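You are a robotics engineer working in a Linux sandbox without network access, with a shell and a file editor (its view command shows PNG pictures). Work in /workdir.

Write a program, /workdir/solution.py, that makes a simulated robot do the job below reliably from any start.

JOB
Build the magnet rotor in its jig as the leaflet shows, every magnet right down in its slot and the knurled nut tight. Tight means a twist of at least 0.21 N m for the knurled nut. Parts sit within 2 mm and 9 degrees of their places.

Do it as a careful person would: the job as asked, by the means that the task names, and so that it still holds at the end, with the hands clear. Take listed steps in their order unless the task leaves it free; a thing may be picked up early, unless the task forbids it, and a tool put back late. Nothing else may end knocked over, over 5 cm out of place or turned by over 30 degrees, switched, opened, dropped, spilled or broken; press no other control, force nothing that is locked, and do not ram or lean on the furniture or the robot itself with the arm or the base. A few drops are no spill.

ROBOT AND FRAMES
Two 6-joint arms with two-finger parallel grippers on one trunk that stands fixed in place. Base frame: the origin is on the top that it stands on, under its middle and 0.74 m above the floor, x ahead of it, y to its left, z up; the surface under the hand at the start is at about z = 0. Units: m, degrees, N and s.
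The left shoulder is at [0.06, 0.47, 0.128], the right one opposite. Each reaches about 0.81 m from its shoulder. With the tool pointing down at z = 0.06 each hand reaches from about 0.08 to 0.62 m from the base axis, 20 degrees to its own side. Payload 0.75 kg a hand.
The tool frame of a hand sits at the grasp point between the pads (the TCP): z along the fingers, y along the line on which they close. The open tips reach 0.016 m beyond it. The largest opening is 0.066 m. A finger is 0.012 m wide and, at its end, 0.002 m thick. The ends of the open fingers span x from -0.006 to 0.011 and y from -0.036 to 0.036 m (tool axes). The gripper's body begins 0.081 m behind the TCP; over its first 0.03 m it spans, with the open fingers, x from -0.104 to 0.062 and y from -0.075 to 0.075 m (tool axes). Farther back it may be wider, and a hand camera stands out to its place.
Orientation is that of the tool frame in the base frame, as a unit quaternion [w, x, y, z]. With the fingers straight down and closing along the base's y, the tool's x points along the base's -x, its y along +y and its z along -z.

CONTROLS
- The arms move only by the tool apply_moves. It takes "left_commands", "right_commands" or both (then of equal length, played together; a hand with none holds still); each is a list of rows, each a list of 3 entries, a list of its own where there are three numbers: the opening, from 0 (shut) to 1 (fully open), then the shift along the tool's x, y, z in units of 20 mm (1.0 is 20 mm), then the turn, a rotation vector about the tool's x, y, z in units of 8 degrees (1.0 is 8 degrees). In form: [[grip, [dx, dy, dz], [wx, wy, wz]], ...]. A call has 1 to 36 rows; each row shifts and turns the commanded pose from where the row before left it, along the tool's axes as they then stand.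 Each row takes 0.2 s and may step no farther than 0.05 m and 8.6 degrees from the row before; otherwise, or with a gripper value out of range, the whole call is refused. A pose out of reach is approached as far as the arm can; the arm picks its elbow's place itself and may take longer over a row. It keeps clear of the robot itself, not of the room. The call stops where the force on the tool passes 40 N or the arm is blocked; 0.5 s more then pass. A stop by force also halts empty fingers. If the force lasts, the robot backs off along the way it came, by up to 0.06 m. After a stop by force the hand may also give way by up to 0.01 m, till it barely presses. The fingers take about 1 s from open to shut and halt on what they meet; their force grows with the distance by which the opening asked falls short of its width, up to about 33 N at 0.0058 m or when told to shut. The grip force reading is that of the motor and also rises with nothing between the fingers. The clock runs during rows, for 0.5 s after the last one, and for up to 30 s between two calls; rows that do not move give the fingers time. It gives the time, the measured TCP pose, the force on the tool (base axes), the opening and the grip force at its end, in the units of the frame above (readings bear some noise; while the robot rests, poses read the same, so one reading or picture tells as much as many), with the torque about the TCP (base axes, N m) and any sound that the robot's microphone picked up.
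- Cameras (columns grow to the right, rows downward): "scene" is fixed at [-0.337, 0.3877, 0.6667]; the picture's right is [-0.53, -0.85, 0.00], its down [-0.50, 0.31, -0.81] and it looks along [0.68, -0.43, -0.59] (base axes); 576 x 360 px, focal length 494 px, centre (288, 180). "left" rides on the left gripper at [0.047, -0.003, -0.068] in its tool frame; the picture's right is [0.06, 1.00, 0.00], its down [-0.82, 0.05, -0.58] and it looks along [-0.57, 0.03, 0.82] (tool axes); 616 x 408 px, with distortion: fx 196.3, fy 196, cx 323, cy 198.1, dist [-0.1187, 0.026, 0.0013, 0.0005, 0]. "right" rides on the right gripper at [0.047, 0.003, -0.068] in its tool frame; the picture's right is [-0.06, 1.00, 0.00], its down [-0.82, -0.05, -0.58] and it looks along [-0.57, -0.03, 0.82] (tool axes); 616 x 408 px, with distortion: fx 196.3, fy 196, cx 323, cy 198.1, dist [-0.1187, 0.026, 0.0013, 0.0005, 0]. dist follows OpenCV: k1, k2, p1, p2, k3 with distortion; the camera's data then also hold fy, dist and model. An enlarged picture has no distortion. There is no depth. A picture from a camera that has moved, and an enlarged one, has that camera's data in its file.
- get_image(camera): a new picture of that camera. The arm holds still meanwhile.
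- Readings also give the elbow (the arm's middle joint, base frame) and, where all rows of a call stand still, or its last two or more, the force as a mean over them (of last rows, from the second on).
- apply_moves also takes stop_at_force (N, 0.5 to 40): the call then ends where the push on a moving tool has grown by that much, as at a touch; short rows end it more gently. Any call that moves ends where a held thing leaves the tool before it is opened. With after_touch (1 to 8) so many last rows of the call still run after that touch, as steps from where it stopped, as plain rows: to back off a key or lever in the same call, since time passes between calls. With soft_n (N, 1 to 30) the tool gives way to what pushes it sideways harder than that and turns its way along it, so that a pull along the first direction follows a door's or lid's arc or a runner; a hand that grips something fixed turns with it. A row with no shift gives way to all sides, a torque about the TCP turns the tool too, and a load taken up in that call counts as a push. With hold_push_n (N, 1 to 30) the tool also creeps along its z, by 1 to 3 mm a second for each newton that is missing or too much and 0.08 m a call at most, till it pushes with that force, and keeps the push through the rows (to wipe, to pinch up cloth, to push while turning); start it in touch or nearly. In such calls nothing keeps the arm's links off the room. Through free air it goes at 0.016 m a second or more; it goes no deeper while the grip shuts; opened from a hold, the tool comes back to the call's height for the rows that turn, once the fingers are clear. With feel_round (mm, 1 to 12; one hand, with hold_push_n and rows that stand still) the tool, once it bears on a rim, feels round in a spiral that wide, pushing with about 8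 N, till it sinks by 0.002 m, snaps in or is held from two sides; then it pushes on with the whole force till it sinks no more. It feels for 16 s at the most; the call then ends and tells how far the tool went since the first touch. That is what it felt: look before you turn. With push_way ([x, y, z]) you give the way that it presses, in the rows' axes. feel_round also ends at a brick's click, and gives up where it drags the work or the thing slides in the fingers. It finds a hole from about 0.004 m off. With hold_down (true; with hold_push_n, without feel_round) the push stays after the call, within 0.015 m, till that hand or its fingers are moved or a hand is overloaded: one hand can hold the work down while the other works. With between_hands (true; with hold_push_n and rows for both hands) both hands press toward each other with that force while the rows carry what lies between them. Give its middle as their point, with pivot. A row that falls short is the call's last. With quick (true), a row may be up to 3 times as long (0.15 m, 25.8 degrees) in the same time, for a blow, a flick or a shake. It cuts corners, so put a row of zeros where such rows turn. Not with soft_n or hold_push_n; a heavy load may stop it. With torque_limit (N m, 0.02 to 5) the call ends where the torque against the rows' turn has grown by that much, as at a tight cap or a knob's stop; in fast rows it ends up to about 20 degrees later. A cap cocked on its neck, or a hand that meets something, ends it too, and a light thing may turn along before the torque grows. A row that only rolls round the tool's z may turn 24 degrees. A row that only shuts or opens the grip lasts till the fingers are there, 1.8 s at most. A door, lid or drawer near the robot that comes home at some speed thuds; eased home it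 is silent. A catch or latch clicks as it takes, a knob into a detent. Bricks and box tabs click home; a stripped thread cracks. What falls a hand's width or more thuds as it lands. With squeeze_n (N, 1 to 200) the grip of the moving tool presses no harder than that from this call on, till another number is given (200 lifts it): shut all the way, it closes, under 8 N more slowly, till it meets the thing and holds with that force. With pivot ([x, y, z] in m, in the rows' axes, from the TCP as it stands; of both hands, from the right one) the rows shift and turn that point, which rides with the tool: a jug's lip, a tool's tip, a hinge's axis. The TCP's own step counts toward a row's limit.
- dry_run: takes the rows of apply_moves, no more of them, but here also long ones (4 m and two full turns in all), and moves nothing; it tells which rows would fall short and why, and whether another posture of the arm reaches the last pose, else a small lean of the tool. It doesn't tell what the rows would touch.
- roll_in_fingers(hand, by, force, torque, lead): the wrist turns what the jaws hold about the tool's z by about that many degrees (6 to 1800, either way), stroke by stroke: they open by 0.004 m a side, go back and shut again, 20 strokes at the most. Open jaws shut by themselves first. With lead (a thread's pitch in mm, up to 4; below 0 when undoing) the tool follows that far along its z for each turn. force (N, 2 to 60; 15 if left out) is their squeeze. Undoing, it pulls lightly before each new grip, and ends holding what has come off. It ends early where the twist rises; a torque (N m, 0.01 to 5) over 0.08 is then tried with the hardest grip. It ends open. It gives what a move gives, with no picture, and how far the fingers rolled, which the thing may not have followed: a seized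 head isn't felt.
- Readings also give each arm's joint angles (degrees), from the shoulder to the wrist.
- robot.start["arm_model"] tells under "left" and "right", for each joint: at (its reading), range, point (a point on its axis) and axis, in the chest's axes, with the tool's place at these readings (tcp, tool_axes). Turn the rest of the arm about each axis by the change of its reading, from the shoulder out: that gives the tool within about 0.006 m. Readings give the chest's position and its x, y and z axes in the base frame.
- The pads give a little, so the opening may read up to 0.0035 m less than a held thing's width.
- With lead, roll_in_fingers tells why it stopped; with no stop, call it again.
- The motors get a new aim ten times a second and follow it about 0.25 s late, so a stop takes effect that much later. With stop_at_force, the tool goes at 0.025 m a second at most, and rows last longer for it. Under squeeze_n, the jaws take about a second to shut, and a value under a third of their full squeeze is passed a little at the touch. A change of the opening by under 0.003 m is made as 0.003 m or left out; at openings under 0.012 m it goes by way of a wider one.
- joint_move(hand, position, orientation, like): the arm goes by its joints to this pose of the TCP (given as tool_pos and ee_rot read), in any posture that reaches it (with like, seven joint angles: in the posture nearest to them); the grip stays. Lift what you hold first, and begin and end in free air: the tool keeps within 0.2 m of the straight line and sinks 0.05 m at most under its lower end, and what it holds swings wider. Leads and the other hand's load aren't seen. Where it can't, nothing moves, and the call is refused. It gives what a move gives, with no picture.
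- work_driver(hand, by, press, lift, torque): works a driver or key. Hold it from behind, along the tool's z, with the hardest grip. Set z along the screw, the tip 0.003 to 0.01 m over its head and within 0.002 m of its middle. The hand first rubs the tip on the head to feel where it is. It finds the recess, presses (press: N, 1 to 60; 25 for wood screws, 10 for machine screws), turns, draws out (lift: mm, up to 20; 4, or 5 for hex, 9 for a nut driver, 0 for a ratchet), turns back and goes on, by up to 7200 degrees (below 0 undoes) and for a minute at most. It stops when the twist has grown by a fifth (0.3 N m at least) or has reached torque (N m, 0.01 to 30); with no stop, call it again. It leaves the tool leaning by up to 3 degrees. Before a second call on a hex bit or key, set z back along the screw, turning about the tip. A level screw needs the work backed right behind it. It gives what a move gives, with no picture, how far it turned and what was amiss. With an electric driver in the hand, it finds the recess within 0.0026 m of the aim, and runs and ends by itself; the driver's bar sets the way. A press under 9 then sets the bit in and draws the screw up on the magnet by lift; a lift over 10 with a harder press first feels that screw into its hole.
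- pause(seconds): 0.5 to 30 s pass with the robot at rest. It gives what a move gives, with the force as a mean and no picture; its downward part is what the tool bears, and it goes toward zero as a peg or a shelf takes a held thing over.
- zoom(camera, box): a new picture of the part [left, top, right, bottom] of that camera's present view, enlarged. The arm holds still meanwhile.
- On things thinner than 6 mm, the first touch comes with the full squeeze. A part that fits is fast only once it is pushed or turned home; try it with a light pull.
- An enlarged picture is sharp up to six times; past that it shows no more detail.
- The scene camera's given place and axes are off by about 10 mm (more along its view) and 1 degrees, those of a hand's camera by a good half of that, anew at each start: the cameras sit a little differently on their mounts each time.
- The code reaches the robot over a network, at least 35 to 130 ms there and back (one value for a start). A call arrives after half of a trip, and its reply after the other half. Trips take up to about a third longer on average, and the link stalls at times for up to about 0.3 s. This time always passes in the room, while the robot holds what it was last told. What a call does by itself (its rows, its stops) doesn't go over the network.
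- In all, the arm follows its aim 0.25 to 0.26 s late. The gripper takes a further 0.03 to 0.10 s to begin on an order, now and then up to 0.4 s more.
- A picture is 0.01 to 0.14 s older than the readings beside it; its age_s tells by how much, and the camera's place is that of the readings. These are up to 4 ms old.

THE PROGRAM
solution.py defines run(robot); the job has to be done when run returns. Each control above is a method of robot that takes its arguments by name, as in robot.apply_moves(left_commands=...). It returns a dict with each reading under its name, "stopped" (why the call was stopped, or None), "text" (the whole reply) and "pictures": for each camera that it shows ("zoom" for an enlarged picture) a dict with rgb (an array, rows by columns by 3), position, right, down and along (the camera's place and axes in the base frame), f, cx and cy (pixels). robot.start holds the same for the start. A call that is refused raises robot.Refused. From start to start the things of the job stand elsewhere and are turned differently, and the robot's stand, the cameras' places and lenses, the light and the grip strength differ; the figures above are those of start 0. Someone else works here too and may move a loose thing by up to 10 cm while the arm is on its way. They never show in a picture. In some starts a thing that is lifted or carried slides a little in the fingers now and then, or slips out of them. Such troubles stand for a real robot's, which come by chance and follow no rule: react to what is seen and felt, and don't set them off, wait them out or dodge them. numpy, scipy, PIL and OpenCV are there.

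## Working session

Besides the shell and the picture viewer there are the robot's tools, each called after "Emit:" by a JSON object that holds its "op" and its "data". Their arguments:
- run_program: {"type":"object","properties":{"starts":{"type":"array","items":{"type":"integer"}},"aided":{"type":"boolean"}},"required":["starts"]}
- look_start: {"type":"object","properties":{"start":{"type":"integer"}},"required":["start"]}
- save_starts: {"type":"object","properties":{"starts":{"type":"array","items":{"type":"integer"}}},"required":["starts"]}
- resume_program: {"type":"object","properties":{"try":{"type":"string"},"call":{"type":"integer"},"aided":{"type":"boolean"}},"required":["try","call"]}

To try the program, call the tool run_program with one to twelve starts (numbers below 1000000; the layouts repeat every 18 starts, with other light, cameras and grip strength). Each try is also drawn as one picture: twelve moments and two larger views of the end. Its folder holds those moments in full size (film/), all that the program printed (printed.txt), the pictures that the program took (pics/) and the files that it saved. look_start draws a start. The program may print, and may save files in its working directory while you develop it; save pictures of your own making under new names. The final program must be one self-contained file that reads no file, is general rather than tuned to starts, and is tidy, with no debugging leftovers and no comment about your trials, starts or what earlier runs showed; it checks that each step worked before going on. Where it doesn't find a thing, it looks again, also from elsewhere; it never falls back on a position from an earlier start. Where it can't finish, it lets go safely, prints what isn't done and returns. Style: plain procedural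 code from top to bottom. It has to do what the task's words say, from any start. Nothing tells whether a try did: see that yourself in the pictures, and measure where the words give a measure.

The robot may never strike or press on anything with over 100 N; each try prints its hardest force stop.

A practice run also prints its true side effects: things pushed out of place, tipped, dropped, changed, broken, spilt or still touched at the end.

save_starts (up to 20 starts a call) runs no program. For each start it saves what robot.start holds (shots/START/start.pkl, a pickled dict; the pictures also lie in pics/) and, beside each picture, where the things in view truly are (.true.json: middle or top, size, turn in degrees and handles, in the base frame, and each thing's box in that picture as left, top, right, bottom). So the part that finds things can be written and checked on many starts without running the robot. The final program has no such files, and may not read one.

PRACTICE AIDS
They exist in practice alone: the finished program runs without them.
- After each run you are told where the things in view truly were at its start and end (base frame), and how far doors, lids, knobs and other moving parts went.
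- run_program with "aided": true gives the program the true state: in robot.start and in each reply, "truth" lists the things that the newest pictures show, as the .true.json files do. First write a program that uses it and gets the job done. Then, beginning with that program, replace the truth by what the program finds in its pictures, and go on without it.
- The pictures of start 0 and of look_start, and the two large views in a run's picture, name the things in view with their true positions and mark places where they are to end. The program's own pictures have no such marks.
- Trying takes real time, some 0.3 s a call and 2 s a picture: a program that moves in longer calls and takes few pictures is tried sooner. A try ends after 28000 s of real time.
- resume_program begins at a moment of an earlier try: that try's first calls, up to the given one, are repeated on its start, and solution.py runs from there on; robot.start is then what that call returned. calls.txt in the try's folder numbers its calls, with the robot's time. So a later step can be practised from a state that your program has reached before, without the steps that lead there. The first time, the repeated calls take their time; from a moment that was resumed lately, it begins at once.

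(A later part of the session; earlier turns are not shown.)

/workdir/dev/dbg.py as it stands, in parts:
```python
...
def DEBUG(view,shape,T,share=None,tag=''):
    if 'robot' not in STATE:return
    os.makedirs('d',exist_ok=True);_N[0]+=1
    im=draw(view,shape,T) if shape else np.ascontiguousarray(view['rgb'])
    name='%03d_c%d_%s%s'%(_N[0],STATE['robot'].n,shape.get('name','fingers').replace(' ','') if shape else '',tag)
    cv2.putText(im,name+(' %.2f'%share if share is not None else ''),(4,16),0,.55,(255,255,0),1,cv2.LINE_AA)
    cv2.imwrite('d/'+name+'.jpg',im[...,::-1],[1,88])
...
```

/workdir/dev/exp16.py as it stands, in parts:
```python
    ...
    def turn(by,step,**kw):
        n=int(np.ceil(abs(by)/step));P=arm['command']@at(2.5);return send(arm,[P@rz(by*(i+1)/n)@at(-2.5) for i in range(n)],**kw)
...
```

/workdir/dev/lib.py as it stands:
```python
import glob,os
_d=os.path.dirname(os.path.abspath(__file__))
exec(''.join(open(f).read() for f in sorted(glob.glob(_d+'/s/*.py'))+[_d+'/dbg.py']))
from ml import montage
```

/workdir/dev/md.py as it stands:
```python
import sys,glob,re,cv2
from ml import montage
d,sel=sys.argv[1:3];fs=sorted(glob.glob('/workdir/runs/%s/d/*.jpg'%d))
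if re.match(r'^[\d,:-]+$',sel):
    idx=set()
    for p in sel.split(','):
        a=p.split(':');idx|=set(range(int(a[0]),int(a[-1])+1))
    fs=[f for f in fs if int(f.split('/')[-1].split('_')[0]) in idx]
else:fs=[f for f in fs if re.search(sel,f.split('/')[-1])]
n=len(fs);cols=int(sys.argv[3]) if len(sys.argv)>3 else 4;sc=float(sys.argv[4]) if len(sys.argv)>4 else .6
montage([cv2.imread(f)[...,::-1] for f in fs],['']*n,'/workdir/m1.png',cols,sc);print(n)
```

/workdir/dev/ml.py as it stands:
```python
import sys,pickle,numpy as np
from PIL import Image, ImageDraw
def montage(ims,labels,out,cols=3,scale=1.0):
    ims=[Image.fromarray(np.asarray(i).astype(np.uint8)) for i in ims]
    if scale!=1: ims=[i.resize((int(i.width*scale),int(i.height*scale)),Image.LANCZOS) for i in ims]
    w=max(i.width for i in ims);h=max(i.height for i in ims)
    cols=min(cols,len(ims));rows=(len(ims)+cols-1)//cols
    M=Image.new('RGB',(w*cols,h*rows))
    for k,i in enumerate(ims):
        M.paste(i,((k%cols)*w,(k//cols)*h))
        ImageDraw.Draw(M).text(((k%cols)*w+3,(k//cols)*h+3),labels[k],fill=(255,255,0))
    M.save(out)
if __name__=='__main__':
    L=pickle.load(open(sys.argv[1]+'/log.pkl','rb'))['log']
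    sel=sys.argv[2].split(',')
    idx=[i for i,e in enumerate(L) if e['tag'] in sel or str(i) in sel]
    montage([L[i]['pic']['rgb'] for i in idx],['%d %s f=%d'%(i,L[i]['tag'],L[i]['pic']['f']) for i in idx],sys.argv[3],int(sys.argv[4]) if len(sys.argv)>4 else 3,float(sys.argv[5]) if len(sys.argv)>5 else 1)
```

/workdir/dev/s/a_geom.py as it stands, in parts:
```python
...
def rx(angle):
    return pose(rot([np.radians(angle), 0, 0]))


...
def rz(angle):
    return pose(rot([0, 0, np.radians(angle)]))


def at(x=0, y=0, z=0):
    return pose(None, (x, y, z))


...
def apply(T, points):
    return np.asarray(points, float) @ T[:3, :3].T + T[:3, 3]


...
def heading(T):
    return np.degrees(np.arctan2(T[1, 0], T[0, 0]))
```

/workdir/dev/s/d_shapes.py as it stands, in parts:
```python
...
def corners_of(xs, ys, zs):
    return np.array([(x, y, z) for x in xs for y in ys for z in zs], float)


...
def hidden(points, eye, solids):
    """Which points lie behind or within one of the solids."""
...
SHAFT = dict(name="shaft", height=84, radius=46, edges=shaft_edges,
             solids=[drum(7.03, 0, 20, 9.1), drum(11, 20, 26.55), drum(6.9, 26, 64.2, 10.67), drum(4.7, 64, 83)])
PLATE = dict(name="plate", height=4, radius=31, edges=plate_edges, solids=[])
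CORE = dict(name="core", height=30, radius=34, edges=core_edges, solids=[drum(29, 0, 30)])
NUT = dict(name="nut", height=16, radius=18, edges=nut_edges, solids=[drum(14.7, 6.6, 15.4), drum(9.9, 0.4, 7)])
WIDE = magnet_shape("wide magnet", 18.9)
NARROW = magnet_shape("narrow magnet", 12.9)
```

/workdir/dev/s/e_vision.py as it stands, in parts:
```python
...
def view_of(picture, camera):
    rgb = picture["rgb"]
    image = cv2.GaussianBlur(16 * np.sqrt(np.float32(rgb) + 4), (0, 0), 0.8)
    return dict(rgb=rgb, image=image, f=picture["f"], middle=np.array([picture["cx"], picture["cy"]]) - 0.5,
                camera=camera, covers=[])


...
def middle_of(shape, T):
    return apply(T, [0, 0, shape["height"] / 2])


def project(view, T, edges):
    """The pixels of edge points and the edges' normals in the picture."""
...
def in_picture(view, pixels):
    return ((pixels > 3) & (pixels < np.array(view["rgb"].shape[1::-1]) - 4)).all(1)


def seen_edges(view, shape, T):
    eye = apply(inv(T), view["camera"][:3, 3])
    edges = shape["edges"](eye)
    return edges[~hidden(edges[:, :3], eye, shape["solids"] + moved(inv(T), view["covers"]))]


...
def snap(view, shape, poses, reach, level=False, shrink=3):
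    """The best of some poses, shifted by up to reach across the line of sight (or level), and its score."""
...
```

Emit:
{"op": "run_program", "data": {"starts": [4,6,7,10,15], "aided": true}}

```text
start 4: the program ran to its end; ended at 173 s after 95 calls; force stops 0; side effects: none; picture: runs/027_start4/film.png
truly, at the start (base frame, m): rotor shaft middle [0.331, 0.246, 0.042], turned 83.0 degrees; brass end plate middle [0.25, 0.309, 0.018], turned -90.0 degrees; brass end plate middle [0.25, 0.221, 0.018], turned -90.0 degrees; slotted rotor core middle [0.042, 0.286, 0.015], turned 149.0 degrees; wide magnet middle [0.243, -0.109, 0.019], turned -90.0 degrees; wide magnet middle [0.243, -0.153, 0.019], turned -90.0 degrees; wide magnet middle [0.243, -0.197, 0.019], turned -90.0 degrees; wide magnet middle [0.243, -0.241, 0.019], turned -90.0 degrees; narrow magnet middle [0.183, -0.109, 0.019], turned -90.0 degrees; narrow magnet middle [0.183, -0.153, 0.019], turned -90.0 degrees; narrow magnet middle [0.183, -0.197, 0.019], turned -90.0 degrees; narrow magnet middle [0.183, -0.241, 0.019], turned -90.0 degrees; knurled nut middle [0.137, 0.079, 0.012], turned -42.0 degrees; leaflet middle [0.515, 0.069, 0.133], turned -93.0 degrees
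truly, at the end (base frame, m): rotor shaft middle [0.331, 0.246, 0.042], turned 83.0 degrees; brass end plate middle [0.25, 0.309, 0.018], turned -90.0 degrees; brass end plate middle [0.25, 0.221, 0.018], turned -90.0 degrees; slotted rotor core middle [0.042, 0.286, 0.015], turned 149.0 degrees; wide magnet middle [0.243, -0.109, 0.019], turned -90.0 degrees; wide magnet middle [0.243, -0.153, 0.019], turned -90.0 degrees; wide magnet middle [0.243, -0.197, 0.019], turned -90.0 degrees; wide magnet middle [0.243, -0.241, 0.019], turned -90.0 degrees; narrow magnet middle [0.183, -0.109, 0.019], turned -90.0 degrees; narrow magnet middle [0.183, -0.153, 0.019], turned -90.0 degrees; narrow magnet middle [0.183, -0.197, 0.019], turned -90.0 degrees; narrow magnet middle [0.183, -0.241, 0.019], turned -90.0 degrees; knurled nut middle [0.137, 0.079, 0.012], turned -42.0 degrees
10 1.489070294090674
11 1.0911394852370908
[61 118s] jig [  0.00   0.00  88.81 188.29  51.08   0.00]
CHECKPOINT cal call 61 t 118.1
[95 173s] done

start 6: the program ran to its end; ended at 179 s after 95 calls; force stops 0; side effects: none; picture: runs/027_start6/film.png
truly, at the start (base frame, m): rotor shaft middle [0.358, 0.019, 0.042], turned -21.0 degrees; brass end plate middle [0.35, 0.309, 0.018], turned -90.0 degrees; brass end plate middle [0.35, 0.221, 0.018], turned -90.0 degrees; slotted rotor core middle [0.242, 0.447, 0.015], turned -65.0 degrees; wide magnet middle [0.343, -0.109, 0.019], turned -90.0 degrees; wide magnet middle [0.343, -0.153, 0.019], turned -90.0 degrees; wide magnet middle [0.343, -0.197, 0.019], turned -90.0 degrees; wide magnet middle [0.343, -0.241, 0.019], turned -90.0 degrees; narrow magnet middle [0.283, -0.109, 0.019], turned -90.0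 degrees; narrow magnet middle [0.283, -0.153, 0.019], turned -90.0 degrees; narrow magnet middle [0.283, -0.197, 0.019], turned -90.0 degrees; narrow magnet middle [0.283, -0.241, 0.019], turned -90.0 degrees; knurled nut middle [0.211, 0.156, 0.015], turned 130.0 degrees; leaflet middle [0.607, -0.035, 0.133], turned -94.0 degrees
truly, at the end (base frame, m): rotor shaft middle [0.358, 0.019, 0.042], turned -21.0 degrees; brass end plate middle [0.35, 0.309, 0.018], turned -90.0 degrees; brass end plate middle [0.35, 0.221, 0.018], turned -90.0 degrees; slotted rotor core middle [0.242, 0.447, 0.015], turned -65.0 degrees; wide magnet middle [0.343, -0.109, 0.019], turned -90.0 degrees; wide magnet middle [0.343, -0.153, 0.019], turned -90.0 degrees; wide magnet middle [0.343, -0.197, 0.019], turned -90.0 degrees; wide magnet middle [0.343, -0.241, 0.019], turned -90.0 degrees; narrow magnet middle [0.283, -0.109, 0.019], turned -90.0 degrees; narrow magnet middle [0.283, -0.153, 0.019], turned -90.0 degrees; narrow magnet middle [0.283, -0.197, 0.019], turned -90.0 degrees; narrow magnet middle [0.283, -0.241, 0.019], turned -90.0 degrees; knurled nut middle [0.211, 0.156, 0.015], turned 130.0 degrees
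11 0.6003857041655948
11 0.8550303768026483
[61 128s] jig [  0.00   0.00 -89.81 291.80  52.86   0.00]
CHECKPOINT cal call 61 t 128.2
[95 179s] done

start 7: the program ran to its end; ended at 162 s after 94 calls; force stops 0; side effects: none; picture: runs/027_start7/film.png
truly, at the start (base frame, m): rotor shaft middle [0.33, 0.121, 0.042], turned 23.0 degrees; brass end plate middle [0.3, 0.309, 0.018], turned -90.0 degrees; brass end plate middle [0.3, 0.221, 0.018], turned -90.0 degrees; slotted rotor core middle [0.356, 0.425, 0.015], turned 98.0 degrees; wide magnet middle [0.293, -0.109, 0.019], turned -90.0 degrees; wide magnet middle [0.293, -0.153, 0.019], turned -90.0 degrees; wide magnet middle [0.293, -0.197, 0.019], turned -90.0 degrees; wide magnet middle [0.293, -0.241, 0.019], turned -90.0 degrees; narrow magnet middle [0.233, -0.109, 0.019], turned -90.0 degrees; narrow magnet middle [0.233, -0.153, 0.019], turned -90.0 degrees; narrow magnet middle [0.233, -0.197, 0.019], turned -90.0 degrees; narrow magnet middle [0.233, -0.241, 0.019], turned -90.0 degrees; knurled nut middle [0.257, 0.206, 0.011], turned 89.0 degrees; leaflet middle [0.497, 0.045, 0.133], turned -87.0 degrees
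truly, at the end (base frame, m): rotor shaft middle [0.33, 0.121, 0.042], turned 23.0 degrees; brass end plate middle [0.3, 0.309, 0.018], turned -90.0 degrees; brass end plate middle [0.3, 0.221, 0.018], turned -90.0 degrees; slotted rotor core middle [0.356, 0.425, 0.015], turned 98.0 degrees; wide magnet middle [0.293, -0.109, 0.019], turned -90.0 degrees; wide magnet middle [0.293, -0.153, 0.019], turned -90.0 degrees; wide magnet middle [0.293, -0.197, 0.019], turned -90.0 degrees; wide magnet middle [0.293, -0.241, 0.019], turned -90.0 degrees; narrow magnet middle [0.233, -0.109, 0.019], turned -90.0 degrees; narrow magnet middle [0.233, -0.153, 0.019], turned -90.0 degrees; narrow magnet middle [0.233, -0.197, 0.019], turned -90.0 degrees; narrow magnet middle [0.233, -0.241, 0.019], turned -90.0 degrees; knurled nut middle [0.257, 0.206, 0.011], turned 89.0 degrees
11 0.3601533208584603
11 0.908753457366273
[60 112s] jig [  0.00   0.00 -89.67 232.92  49.61   0.00]
CHECKPOINT cal call 60 t 111.9
[94 162s] done

start 10: the program ran to its end; ended at 176 s after 96 calls; force stops 0; side effects: none; picture: runs/027_start10/film.png
truly, at the start (base frame, m): rotor shaft middle [0.375, 0.001, 0.042], turned 45.0 degrees; brass end plate middle [0.35, 0.309, 0.018], turned -90.0 degrees; brass end plate middle [0.35, 0.221, 0.018], turned -90.0 degrees; slotted rotor core middle [0.117, 0.088, 0.015], turned 94.0 degrees; wide magnet middle [0.343, -0.109, 0.019], turned -90.0 degrees; wide magnet middle [0.343, -0.153, 0.019], turned -90.0 degrees; wide magnet middle [0.343, -0.197, 0.019], turned -90.0 degrees; wide magnet middle [0.343, -0.241, 0.019], turned -90.0 degrees; narrow magnet middle [0.283, -0.109, 0.019], turned -90.0 degrees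; narrow magnet middle [0.283, -0.153, 0.019], turned -90.0 degrees; narrow magnet middle [0.283, -0.197, 0.019], turned -90.0 degrees; narrow magnet middle [0.283, -0.241, 0.019], turned -90.0 degrees; knurled nut middle [0.261, 0.124, 0.008], turned -69.0 degrees; leaflet middle [0.561, 0.049, 0.133], turned -87.0 degrees
truly, at the end (base frame, m): rotor shaft middle [0.375, 0.001, 0.042], turned 45.0 degrees; brass end plate middle [0.35, 0.309, 0.018], turned -90.0 degrees; brass end plate middle [0.35, 0.221, 0.018], turned -90.0 degrees; slotted rotor core middle [0.117, 0.088, 0.015], turned 94.0 degrees; wide magnet middle [0.343, -0.109, 0.019], turned -90.0 degrees; wide magnet middle [0.343, -0.153, 0.019], turned -90.0 degrees; wide magnet middle [0.343, -0.197, 0.019], turned -90.0 degrees; wide magnet middle [0.343, -0.241, 0.019], turned -90.0 degrees; narrow magnet middle [0.283, -0.109, 0.019], turned -90.0 degrees; narrow magnet middle [0.283, -0.153, 0.019], turned -90.0 degrees; narrow magnet middle [0.283, -0.197, 0.019], turned -90.0 degrees; narrow magnet middle [0.283, -0.241, 0.019], turned -90.0 degrees; knurled nut middle [0.261, 0.124, 0.008], turned -69.0 degrees
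11 0.5274872481288639
11 0.8525488582734522
[62 127s] jig [ -0.00  -0.00 -90.06 286.77  50.26   0.00]
CHECKPOINT cal call 62 t 127.1
[96 176s] done

start 15: the program ran to its end; ended at 172 s after 95 calls; force stops 0; side effects: none; picture: runs/027_start15/film.png
truly, at the start (base frame, m): rotor shaft middle [0.053, 0.072, 0.042], turned -52.0 degrees; brass end plate middle [0.25, 0.359, 0.018], turned -90.0 degrees; brass end plate middle [0.25, 0.271, 0.018], turned -90.0 degrees; slotted rotor core middle [0.205, 0.483, 0.015], turned 97.0 degrees; wide magnet middle [0.243, -0.059, 0.019], turned -90.0 degrees; wide magnet middle [0.243, -0.103, 0.019], turned -90.0 degrees; wide magnet middle [0.243, -0.147, 0.019], turned -90.0 degrees; wide magnet middle [0.243, -0.191, 0.019], turned -90.0 degrees; knurled nut middle [0.063, 0.151, 0.008], turned 106.0 degrees; leaflet middle [0.472, 0.18, 0.133], turned -94.0 degrees
truly, at the end (base frame, m): rotor shaft middle [0.053, 0.072, 0.042], turned -52.0 degrees; brass end plate middle [0.25, 0.359, 0.018], turned -90.0 degrees; brass end plate middle [0.25, 0.271, 0.018], turned -90.0 degrees; slotted rotor core middle [0.205, 0.483, 0.015], turned 97.0 degrees; wide magnet middle [0.243, -0.059, 0.019], turned -90.0 degrees; wide magnet middle [0.243, -0.103, 0.019], turned -90.0 degrees; wide magnet middle [0.243, -0.147, 0.019], turned -90.0 degrees; wide magnet middle [0.243, -0.191, 0.019], turned -90.0 degrees; knurled nut middle [0.063, 0.151, 0.008], turned 106.0 degrees; leaflet middle [0.472, 0.18, 0.133], turned -94.0 degrees
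11 0.5271844269141468
11 0.3423350872719207
[61 115s] jig [  0.00   0.00 -88.16 196.84  98.11   0.00]
CHECKPOINT cal call 61 t 115.0
[95 172s] done
```

```bash
cd /workdir/dev; python md.py 027_start4 1:8 4 .6; cp ../m1.png ../m2.png; python md.py 027_start4 '_s' 6 .55
```

```text
8
16
```

View /workdir/m2.png

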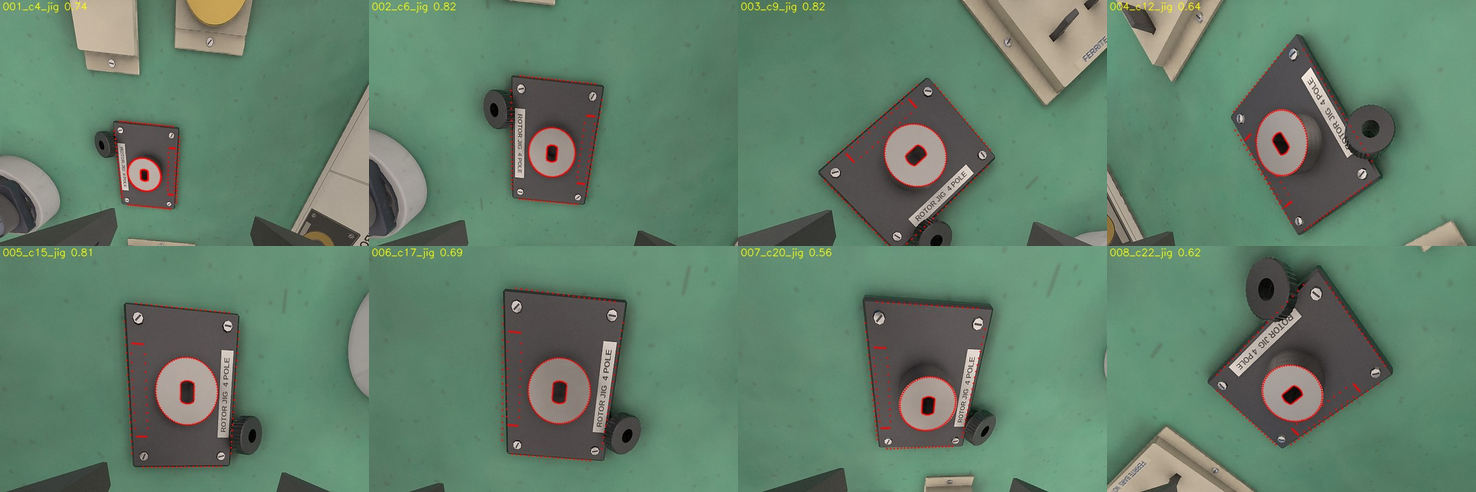

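View /workdir/m1.png

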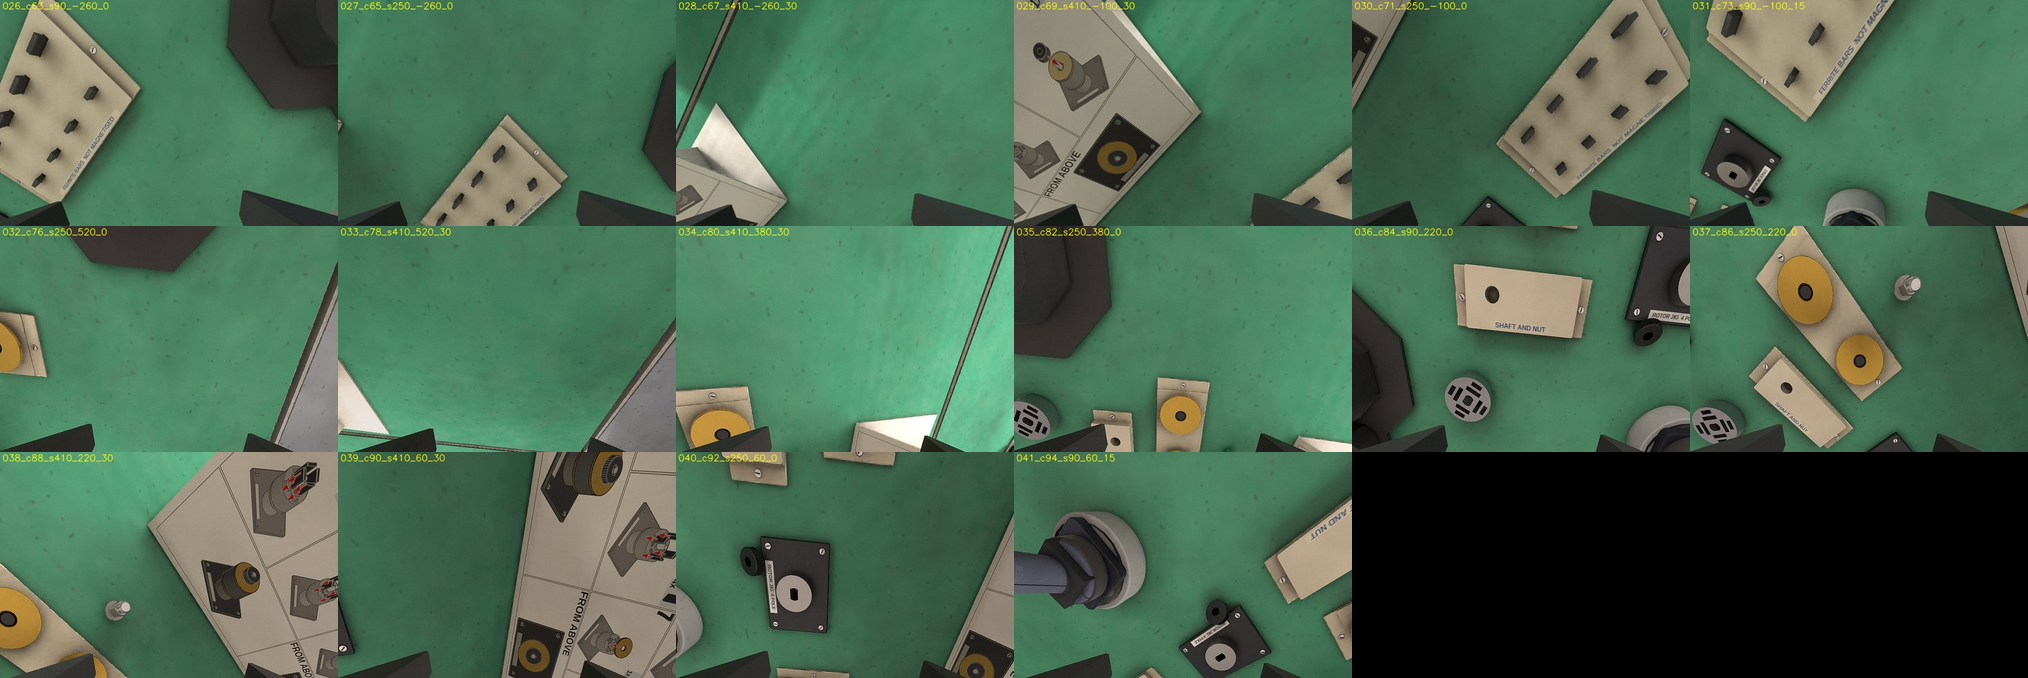

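```bash
cd /workdir/dev; cat > od.py <<'E'
from lib import *
def load(run):
    views,truth,jig=pickle.load(open('/workdir/runs/%s/survey.pkl'%run,'rb'))
    for v in views:v['image']=view_of(dict(rgb=v['rgb'],f=1,cx=0,cy=0),None)['image']
    p=max((t['centre'] for t in truth if 'plate' in t['name']),key=lambda c:c[1]);tj=at(1000*p[0]-65,1000*p[1]-259,0)@rz(-90)
    if heading(jig)>0:jig=jig@rz(180)
    W=jig@inv(tj);return views,truth,W
def tp(truth,W,shape):
    key={'shaft':'shaft','plate':'plate','core':'core','nut':'nut'}.get(shape['name'],shape['name'])
    return [W@at(*1000*np.array(t['centre']))@rz(t['yaw'])@rx(t['tilt'])@at(z=-shape['height']/2) for t in truth if key in t['name']]
def table_mask(view):
    if 'table' not in view:
        c=np.log(cv2.GaussianBlur(np.float32(view['rgb']),(0,0),1)+8);view['table']=c[...,1]-(c[...,0]+c[...,2])/2
    return view['table']
E
cat > t2.py <<'E'
from od import *
import time
runs=['027_start%d'%k for k in(4,6,7,10,15)]
ims=[]
for r in runs:
    views,truth,W=load(r);print(r,[int(v['f']) for v in views],views[0]['rgb'].shape)
    for v in (views[4],views[10],views[11]):
        c=np.log(cv2.GaussianBlur(np.float32(v['rgb']),(0,0),1)+8);g=c[...,1]-c[...,0]
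        ims+=[v['rgb'],np.repeat(np.clip(g*255/.8+60,0,255)[...,None],3,2)]
    for shape in(SHAFT,CORE,NUT,PLATE,WIDE,NARROW):
        T=tp(truth,W,shape)
        if not T:continue
        T=T[0];o=[]
        for v in views:
            e=seen_edges(v,shape,T);uv,_=project(v,T,e)
            if len(e)>20 and in_picture(v,uv).mean()>.95:
                T2,s=snap(v,shape,[T],12,level=True,shrink=2);o.append('%.2f(%.0f,%.0f)'%(s,*(T2-T)[:2,3]))
        print(' ',shape['name'],*o)
montage(ims,['']*len(ims),'/workdir/m1.png',6,.5)
E
python t2.py
```

```text
027_start4 [410, 407, 414, 404, 413, 412, 414, 416, 412, 414, 413, 411, 412, 413, 413, 411] (411, 616, 3)
  shaft 0.55(-3,3) 0.56(-4,7)
  core 0.60(-4,-3) 0.56(-4,3)
  nut 0.36(0,-0) 0.38(-4,-0) 0.38(-0,6) 0.45(-2,2)
  plate 0.77(-9,8) 0.74(-8,4) 0.75(-3,3)
  wide magnet 0.69(3,1) 0.71(4,1)
  narrow magnet 0.64(4,4) 0.71(1,1) 0.64(2,2)
027_start6 [407, 407, 409, 412, 409, 412, 412, 410, 413, 404, 409, 406, 413, 412, 405, 410] (411, 616, 3)
  shaft 0.48(0,0)
  core 0.62(-1,1) 0.70(-1,1)
  nut 0.26(-10,-11) 0.36(-4,-4) 0.32(-5,-3)
  plate 0.76(-1,1) 0.73(-1,-0)
  wide magnet 0.63(-1,0) 0.73(0,0)
  narrow magnet 0.71(-2,0) 0.68(-1,0)
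027_start7 [400, 403, 405, 406, 403, 405, 405, 406, 409, 403, 405, 403, 409, 405, 406, 404] (411, 616, 3)
  shaft 0.53(1,-0) 0.60(1,0)
  core 0.64(1,-0) 0.64(1,0)
  nut 0.34(-4,-2) 0.53(-5,-0) 0.38(-7,-2)
  plate 0.74(2,-0) 0.75(2,-1) 0.73(2,0)
  wide magnet 0.49(0,0) 0.56(0,0) 0.61(2,-2)
  narrow magnet 0.62(1,1) 0.48(0,-0) 0.60(1,1) 0.63(0,-1)
027_start10 [404, 410, 403, 412, 409, 414, 412, 408, 405, 407, 402, 402, 409, 407, 403, 404] (411, 616, 3)
  shaft 0.53(1,1)
  core 0.64(1,1)
  nut 0.58(0,0) 0.59(0,0) 0.72(0,0)
  plate 0.76(0,0) 0.74(0,0)
  wide magnet 0.64(-0,3) 0.73(0,1) 0.74(1,-4)
  narrow magnet 0.70(-0,1) 0.66(0,1)
027_start15 [398, 400, 407, 400, 405, 408, 414, 409, 412, 412, 409, 407, 414, 410, 409, 412] (411, 616, 3)
  shaft 0.31(-13,2) 0.33(0,0) 0.43(-0,0)
  core 0.66(-0,1)
  nut 0.71(0,0) 0.73(-0,0)
  plate 0.72(-0,1) 0.74(0,0) 0.75(0,0)
  wide magnet 0.53(10,-1)
```

View /workdir/m1.png

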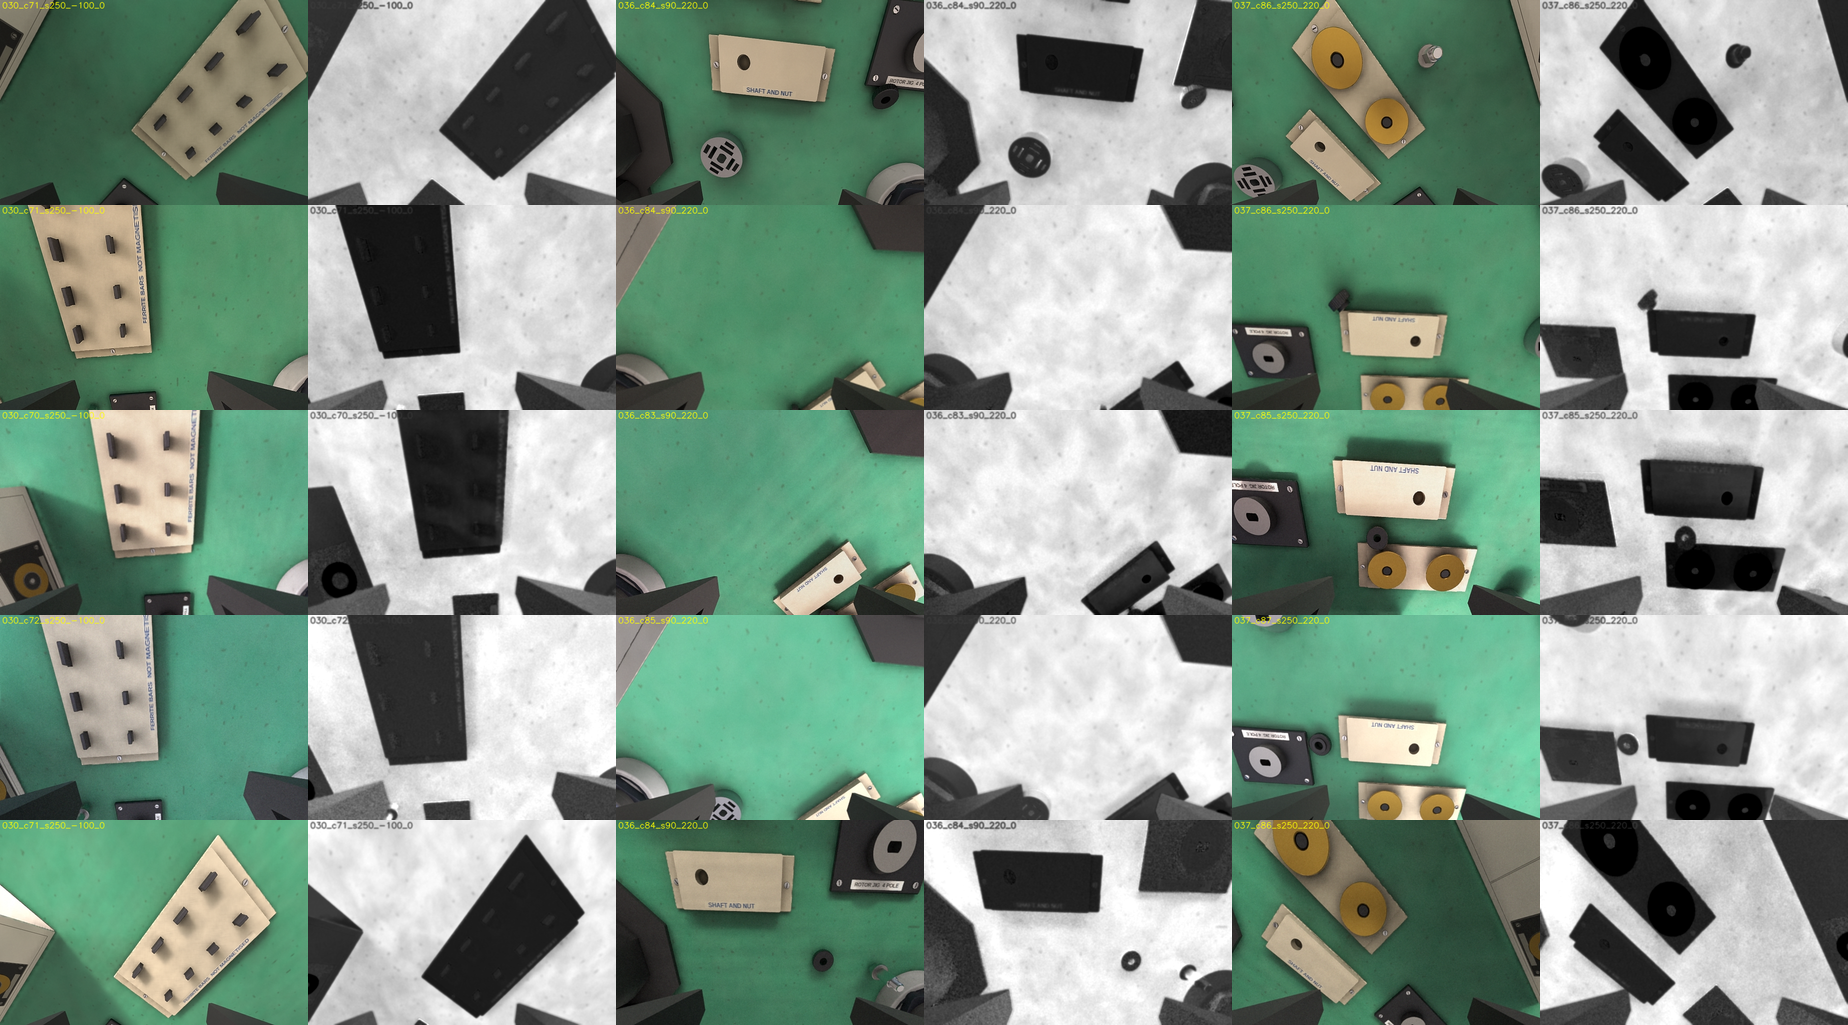

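```bash
cd /workdir/dev; sed -i "s/else np.ascontiguousarray(view\['rgb'\])/else np.array(view['rgb'],order='C')/" dbg.py
cat > t3.py <<'E'
from od import *
import time,sys
def resting(shape,turn,floor=0):
    c=shape['edges'](np.array([300.,200,1e3]))[:,:3]
    c=np.vstack([c,shape['edges'](np.array([-300.,200,-1e3]))[:,:3]])
    T=turn@at(z=-shape['height']/2);return at(z=floor-apply(T,c)[:,2].min())@T
HYP={'shaft':[rz(a) for a in(0,60,120)],'core':[rz(a) for a in range(0,90,15)],'plate':[at(z=16),at(z=0)],
 'nut':[resting(NUT,rz(a)@rx(t)) for t,s in((0,360),(180,360),(30,60),(150,60),(90,30)) for a in range(0,360,s)],
 'wide magnet':[at(z=4)@rz(a) for a in range(0,180,30)]}
HYP['narrow magnet']=HYP['wide magnet']
def pixels_of(view,points):
    r=apply(inv(view['camera']),points);return r[:,:2]/np.maximum(r[:,2:],1)*view['f']+view['middle']
def scan(views,shape,poses):
    grid=corners_of(range(0,520,44),range(-340,620,44),[0]);found=[]
    for v in views:
        uv=pixels_of(v,grid+middle_of(shape,poses[0]));ok=in_picture(v,uv)
        busy=cv2.dilate(cv2.blur(np.float32(table_mask(v)<.5*np.percentile(table_mask(v),80)),(9,9)),np.ones((61,61)))>.6
        for p,u in zip(grid[ok],uv[ok]):
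            if busy[int(u[1]),int(u[0])]:found.append((*snap(v,shape,[at(*p)@P for P in poses],24,True,2),v))
    found.sort(key=lambda f:-f[1]);out=[];n=len(found)
    for T,s,v in found:
        if len(out)>=25:break
        if any(norm(middle_of(shape,T)-middle_of(shape,o[0]))<12 for o in out):continue
        sc=[];m=middle_of(shape,T)
        for w in views:
            if in_picture(w,pixels_of(w,m[None]))[0] and not hidden(m[None],w['camera'][:3,3],w['covers'])[0]:sc.append(snap(w,shape,[at(*m[:2])@P for P in poses],7,True,2)[1])
        u=pixels_of(v,m[None])[0];uv,_=project(v,T,seen_edges(v,shape,T));uv=np.int32(np.clip(u+.7*(uv-u),0,[615,400]))
        out.append((T,s,sorted(sc)[::-1],np.median(v['rgb'][uv[:,1],uv[:,0]],0),np.median(v['rgb'].reshape(-1,3),0)))
    return out,n
for r in sys.argv[1:]:
    views,truth,W=load(r);print(r)
    for shape in(SHAFT,CORE,NUT,PLATE,WIDE,NARROW):
        t=time.time();o,n=scan(views,shape,HYP[shape['name']]);tr=[middle_of(shape,T) for T in tp(truth,W,shape)];print(' ',shape['name'],n,'%.1fs'%(time.time()-t));k=0
        for T,s,sc,col,tab in o:
            m=middle_of(shape,T);ok=any(norm((m-q)[:2])<14 for q in tr)
            if ok and 'mag' in shape['name']:print('     OK %.2f'%s,end='');continue
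            if ok or k<2:print('    ','OK' if ok else '--','%.2f'%s,np.round(m),*['%.2f'%x for x in sc],col.astype(int),tab.astype(int));k+=not ok
E
python t3.py 027_start4 027_start15
```

```text
027_start4
  shaft 331 2.0s
     -- 0.58 [ 86.00 -127.00  42.00] 0.04 0.03 [-9223372036854775808 -9223372036854775808 -9223372036854775808] [ 68 117  87]
     -- 0.57 [367.00 404.00  42.00] 0.03 0.03 0.02 [-9223372036854775808 -9223372036854775808 -9223372036854775808] [ 77 134 100]
     OK 0.43 [335.00 250.00  42.00] 0.62 0.58 [122 113 105] [ 88 143 109]
  core 382 4.0s
     OK 0.58 [ 46.00 288.00  15.00] 0.56 0.54 0.44 [130 121 119] [ 68 115  85]
     -- 0.45 [102.00 -146.00  15.00] 0.07 0.07 0.05 [45 46 40] [ 68 117  87]
     -- 0.42 [162.00 170.00  15.00] 0.12 0.11 0.10 0.07 [42 50 44] [ 72 127  93]
  nut 385 10.7s
     -- 0.74 [476.00 -33.00  15.00] 0.34 0.32 0.20 [21 26 21] [ 72 132  97]
     -- 0.72 [214.00 -155.00  15.00] 0.16 0.15 0.15 [-9223372036854775808 -9223372036854775808 -9223372036854775808] [ 68 122  90]
     OK 0.61 [135.00  76.00  12.00] 0.60 0.56 0.52 0.43 [35 33 32] [ 68 115  85]
  plate 380 0.6s
     OK 0.75 [251.00 305.00   2.00] 0.76 0.66 0.38 [181 137  56] [ 74 129  96]
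     OK 0.75 [251.00 221.00   2.00] 0.75 [158 116  48] [ 66 108  78]
     OK 0.75 [249.00 318.00  18.00] 0.75 0.73 0.72 0.48 [194 147  60] [ 88 155 116]
     -- 0.74 [ 37.00 294.00  18.00] 0.73 0.72 0.59 [82 76 75] [ 66 108  78]
     -- 0.50 [190.00  78.00   2.00] 0.43 0.15 0.13 0.10 [113 108  99] [ 72 127  93]
     OK 0.49 [253.00 318.00   2.00] 0.75 0.74 0.74 0.50 0.24 [168 125  52] [ 88 143 109]
  wide magnet 378 2.3s
     -- 0.78 [233.00 262.00  19.00] 0.33 0.31 [-9223372036854775808 -9223372036854775808 -9223372036854775808] [ 88 143 109]
     -- 0.78 [153.00 126.00  19.00] 0.19 0.15 0.10 [-9223372036854775808 -9223372036854775808 -9223372036854775808] [ 72 127  93]
     OK 0.73     OK 0.70     OK 0.67     OK 0.66  narrow magnet 378 2.3s
     OK 0.77     -- 0.77 [221.00 -155.00  19.00] 0.32 0.17 0.10 [-9223372036854775808 -9223372036854775808 -9223372036854775808] [ 68 122  90]
     -- 0.77 [231.00 263.00  19.00] 0.37 0.19 [-9223372036854775808 -9223372036854775808 -9223372036854775808] [ 88 143 109]
     OK 0.69     OK 0.66     OK 0.63027_start15
  shaft 351 2.2s
     -- 0.55 [280.00 -106.00  42.00] 0.19 0.14 [ 78 129  99] [ 80 142 109]
     -- 0.51 [300.00  52.00  42.00] 0.09 0.07 0.07 [-9223372036854775808 -9223372036854775808 -9223372036854775808] [57 88 63]
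     OK 0.38 [ 68.00  67.00  42.00] 0.42 0.33 0.21 [73 90 72] [ 62 109  84]
  core 392 4.4s
     -- 0.56 [497.00 -70.00  15.00] 0.11 0.05 -0.02 [-9223372036854775808 -9223372036854775808 -9223372036854775808] [92 98 77]
     -- 0.48 [ 77.00 236.00  15.00] 0.06 [49 48 45] [57 88 63]
     OK 0.46 [203.00 481.00  15.00] 0.50 0.39 [97 95 96] [ 73 134 101]
  nut 405 12.6s
     -- 0.74 [ 98.00  45.00  15.00] 0.11 0.10 0.09 [63 65 59] [ 83 146 111]
     OK 0.74 [ 73.00 145.00   8.00] 0.73 0.72 0.45 [43 42 42] [ 62 109  84]
     -- 0.69 [349.00 -40.00  12.00] 0.13 0.13 0.12 0.10 0.09 [-9223372036854775808 -9223372036854775808 -9223372036854775808] [57 88 63]
  plate 391 0.7s
     OK 0.74 [254.00 355.00   2.00] 0.75 0.75 0.73 0.57 [149 115  48] [ 71 119  93]
     OK 0.74 [254.00 272.00   2.00] 0.74 0.58 [123  92  38] [57 88 63]
     OK 0.73 [254.00 360.00  18.00] 0.75 0.74 0.73 0.56 [129  99  41] [ 73 134 101]
     -- 0.59 [432.00  83.00   2.00] 0.64 0.56 0.29 0.13 [86 66 28] [62 85 66]
     -- 0.55 [203.00 484.00  18.00] 0.69 0.54 [108 104 104] [ 71 119  93]
     OK 0.50 [257.00 272.00  18.00] 0.73 0.58 [126  96  38] [92 98 77]
  wide magnet 390 2.6s
     -- 0.84 [398.00 -43.00  19.00] 0.40 0.22 0.21 [-9223372036854775808 -9223372036854775808 -9223372036854775808] [59 94 73]
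     -- 0.76 [316.00  17.00  19.00] 0.21 0.18 0.07 [-9223372036854775808 -9223372036854775808 -9223372036854775808] [57 88 63]
     OK 0.68     OK 0.59  narrow magnet 390 2.5s
     -- 0.74 [182.00 -188.00  19.00] 0.73 0.70 0.65 0.34 [54 52 47] [ 83 147 111]
     -- 0.72 [186.00 -109.00  19.00] 0.74 0.67 0.47 [81 74 72] [ 95 167 127]
numpy/_core/fromnumeric.py:3860: RuntimeWarning: Mean of empty slice.
  return _methods._mean(a, axis=axis, dtype=dtype,
numpy/_core/_methods.py:136: RuntimeWarning: invalid value encountered in divide
  ret = um.true_divide(
/workdir/dev/t3.py:37: RuntimeWarning: invalid value encountered in cast
  if ok or k<2:print('    ','OK' if ok else '--','%.2f'%s,np.round(m),*['%.2f'%x for x in sc],col.astype(int),tab.astype(int));k+=not ok
```

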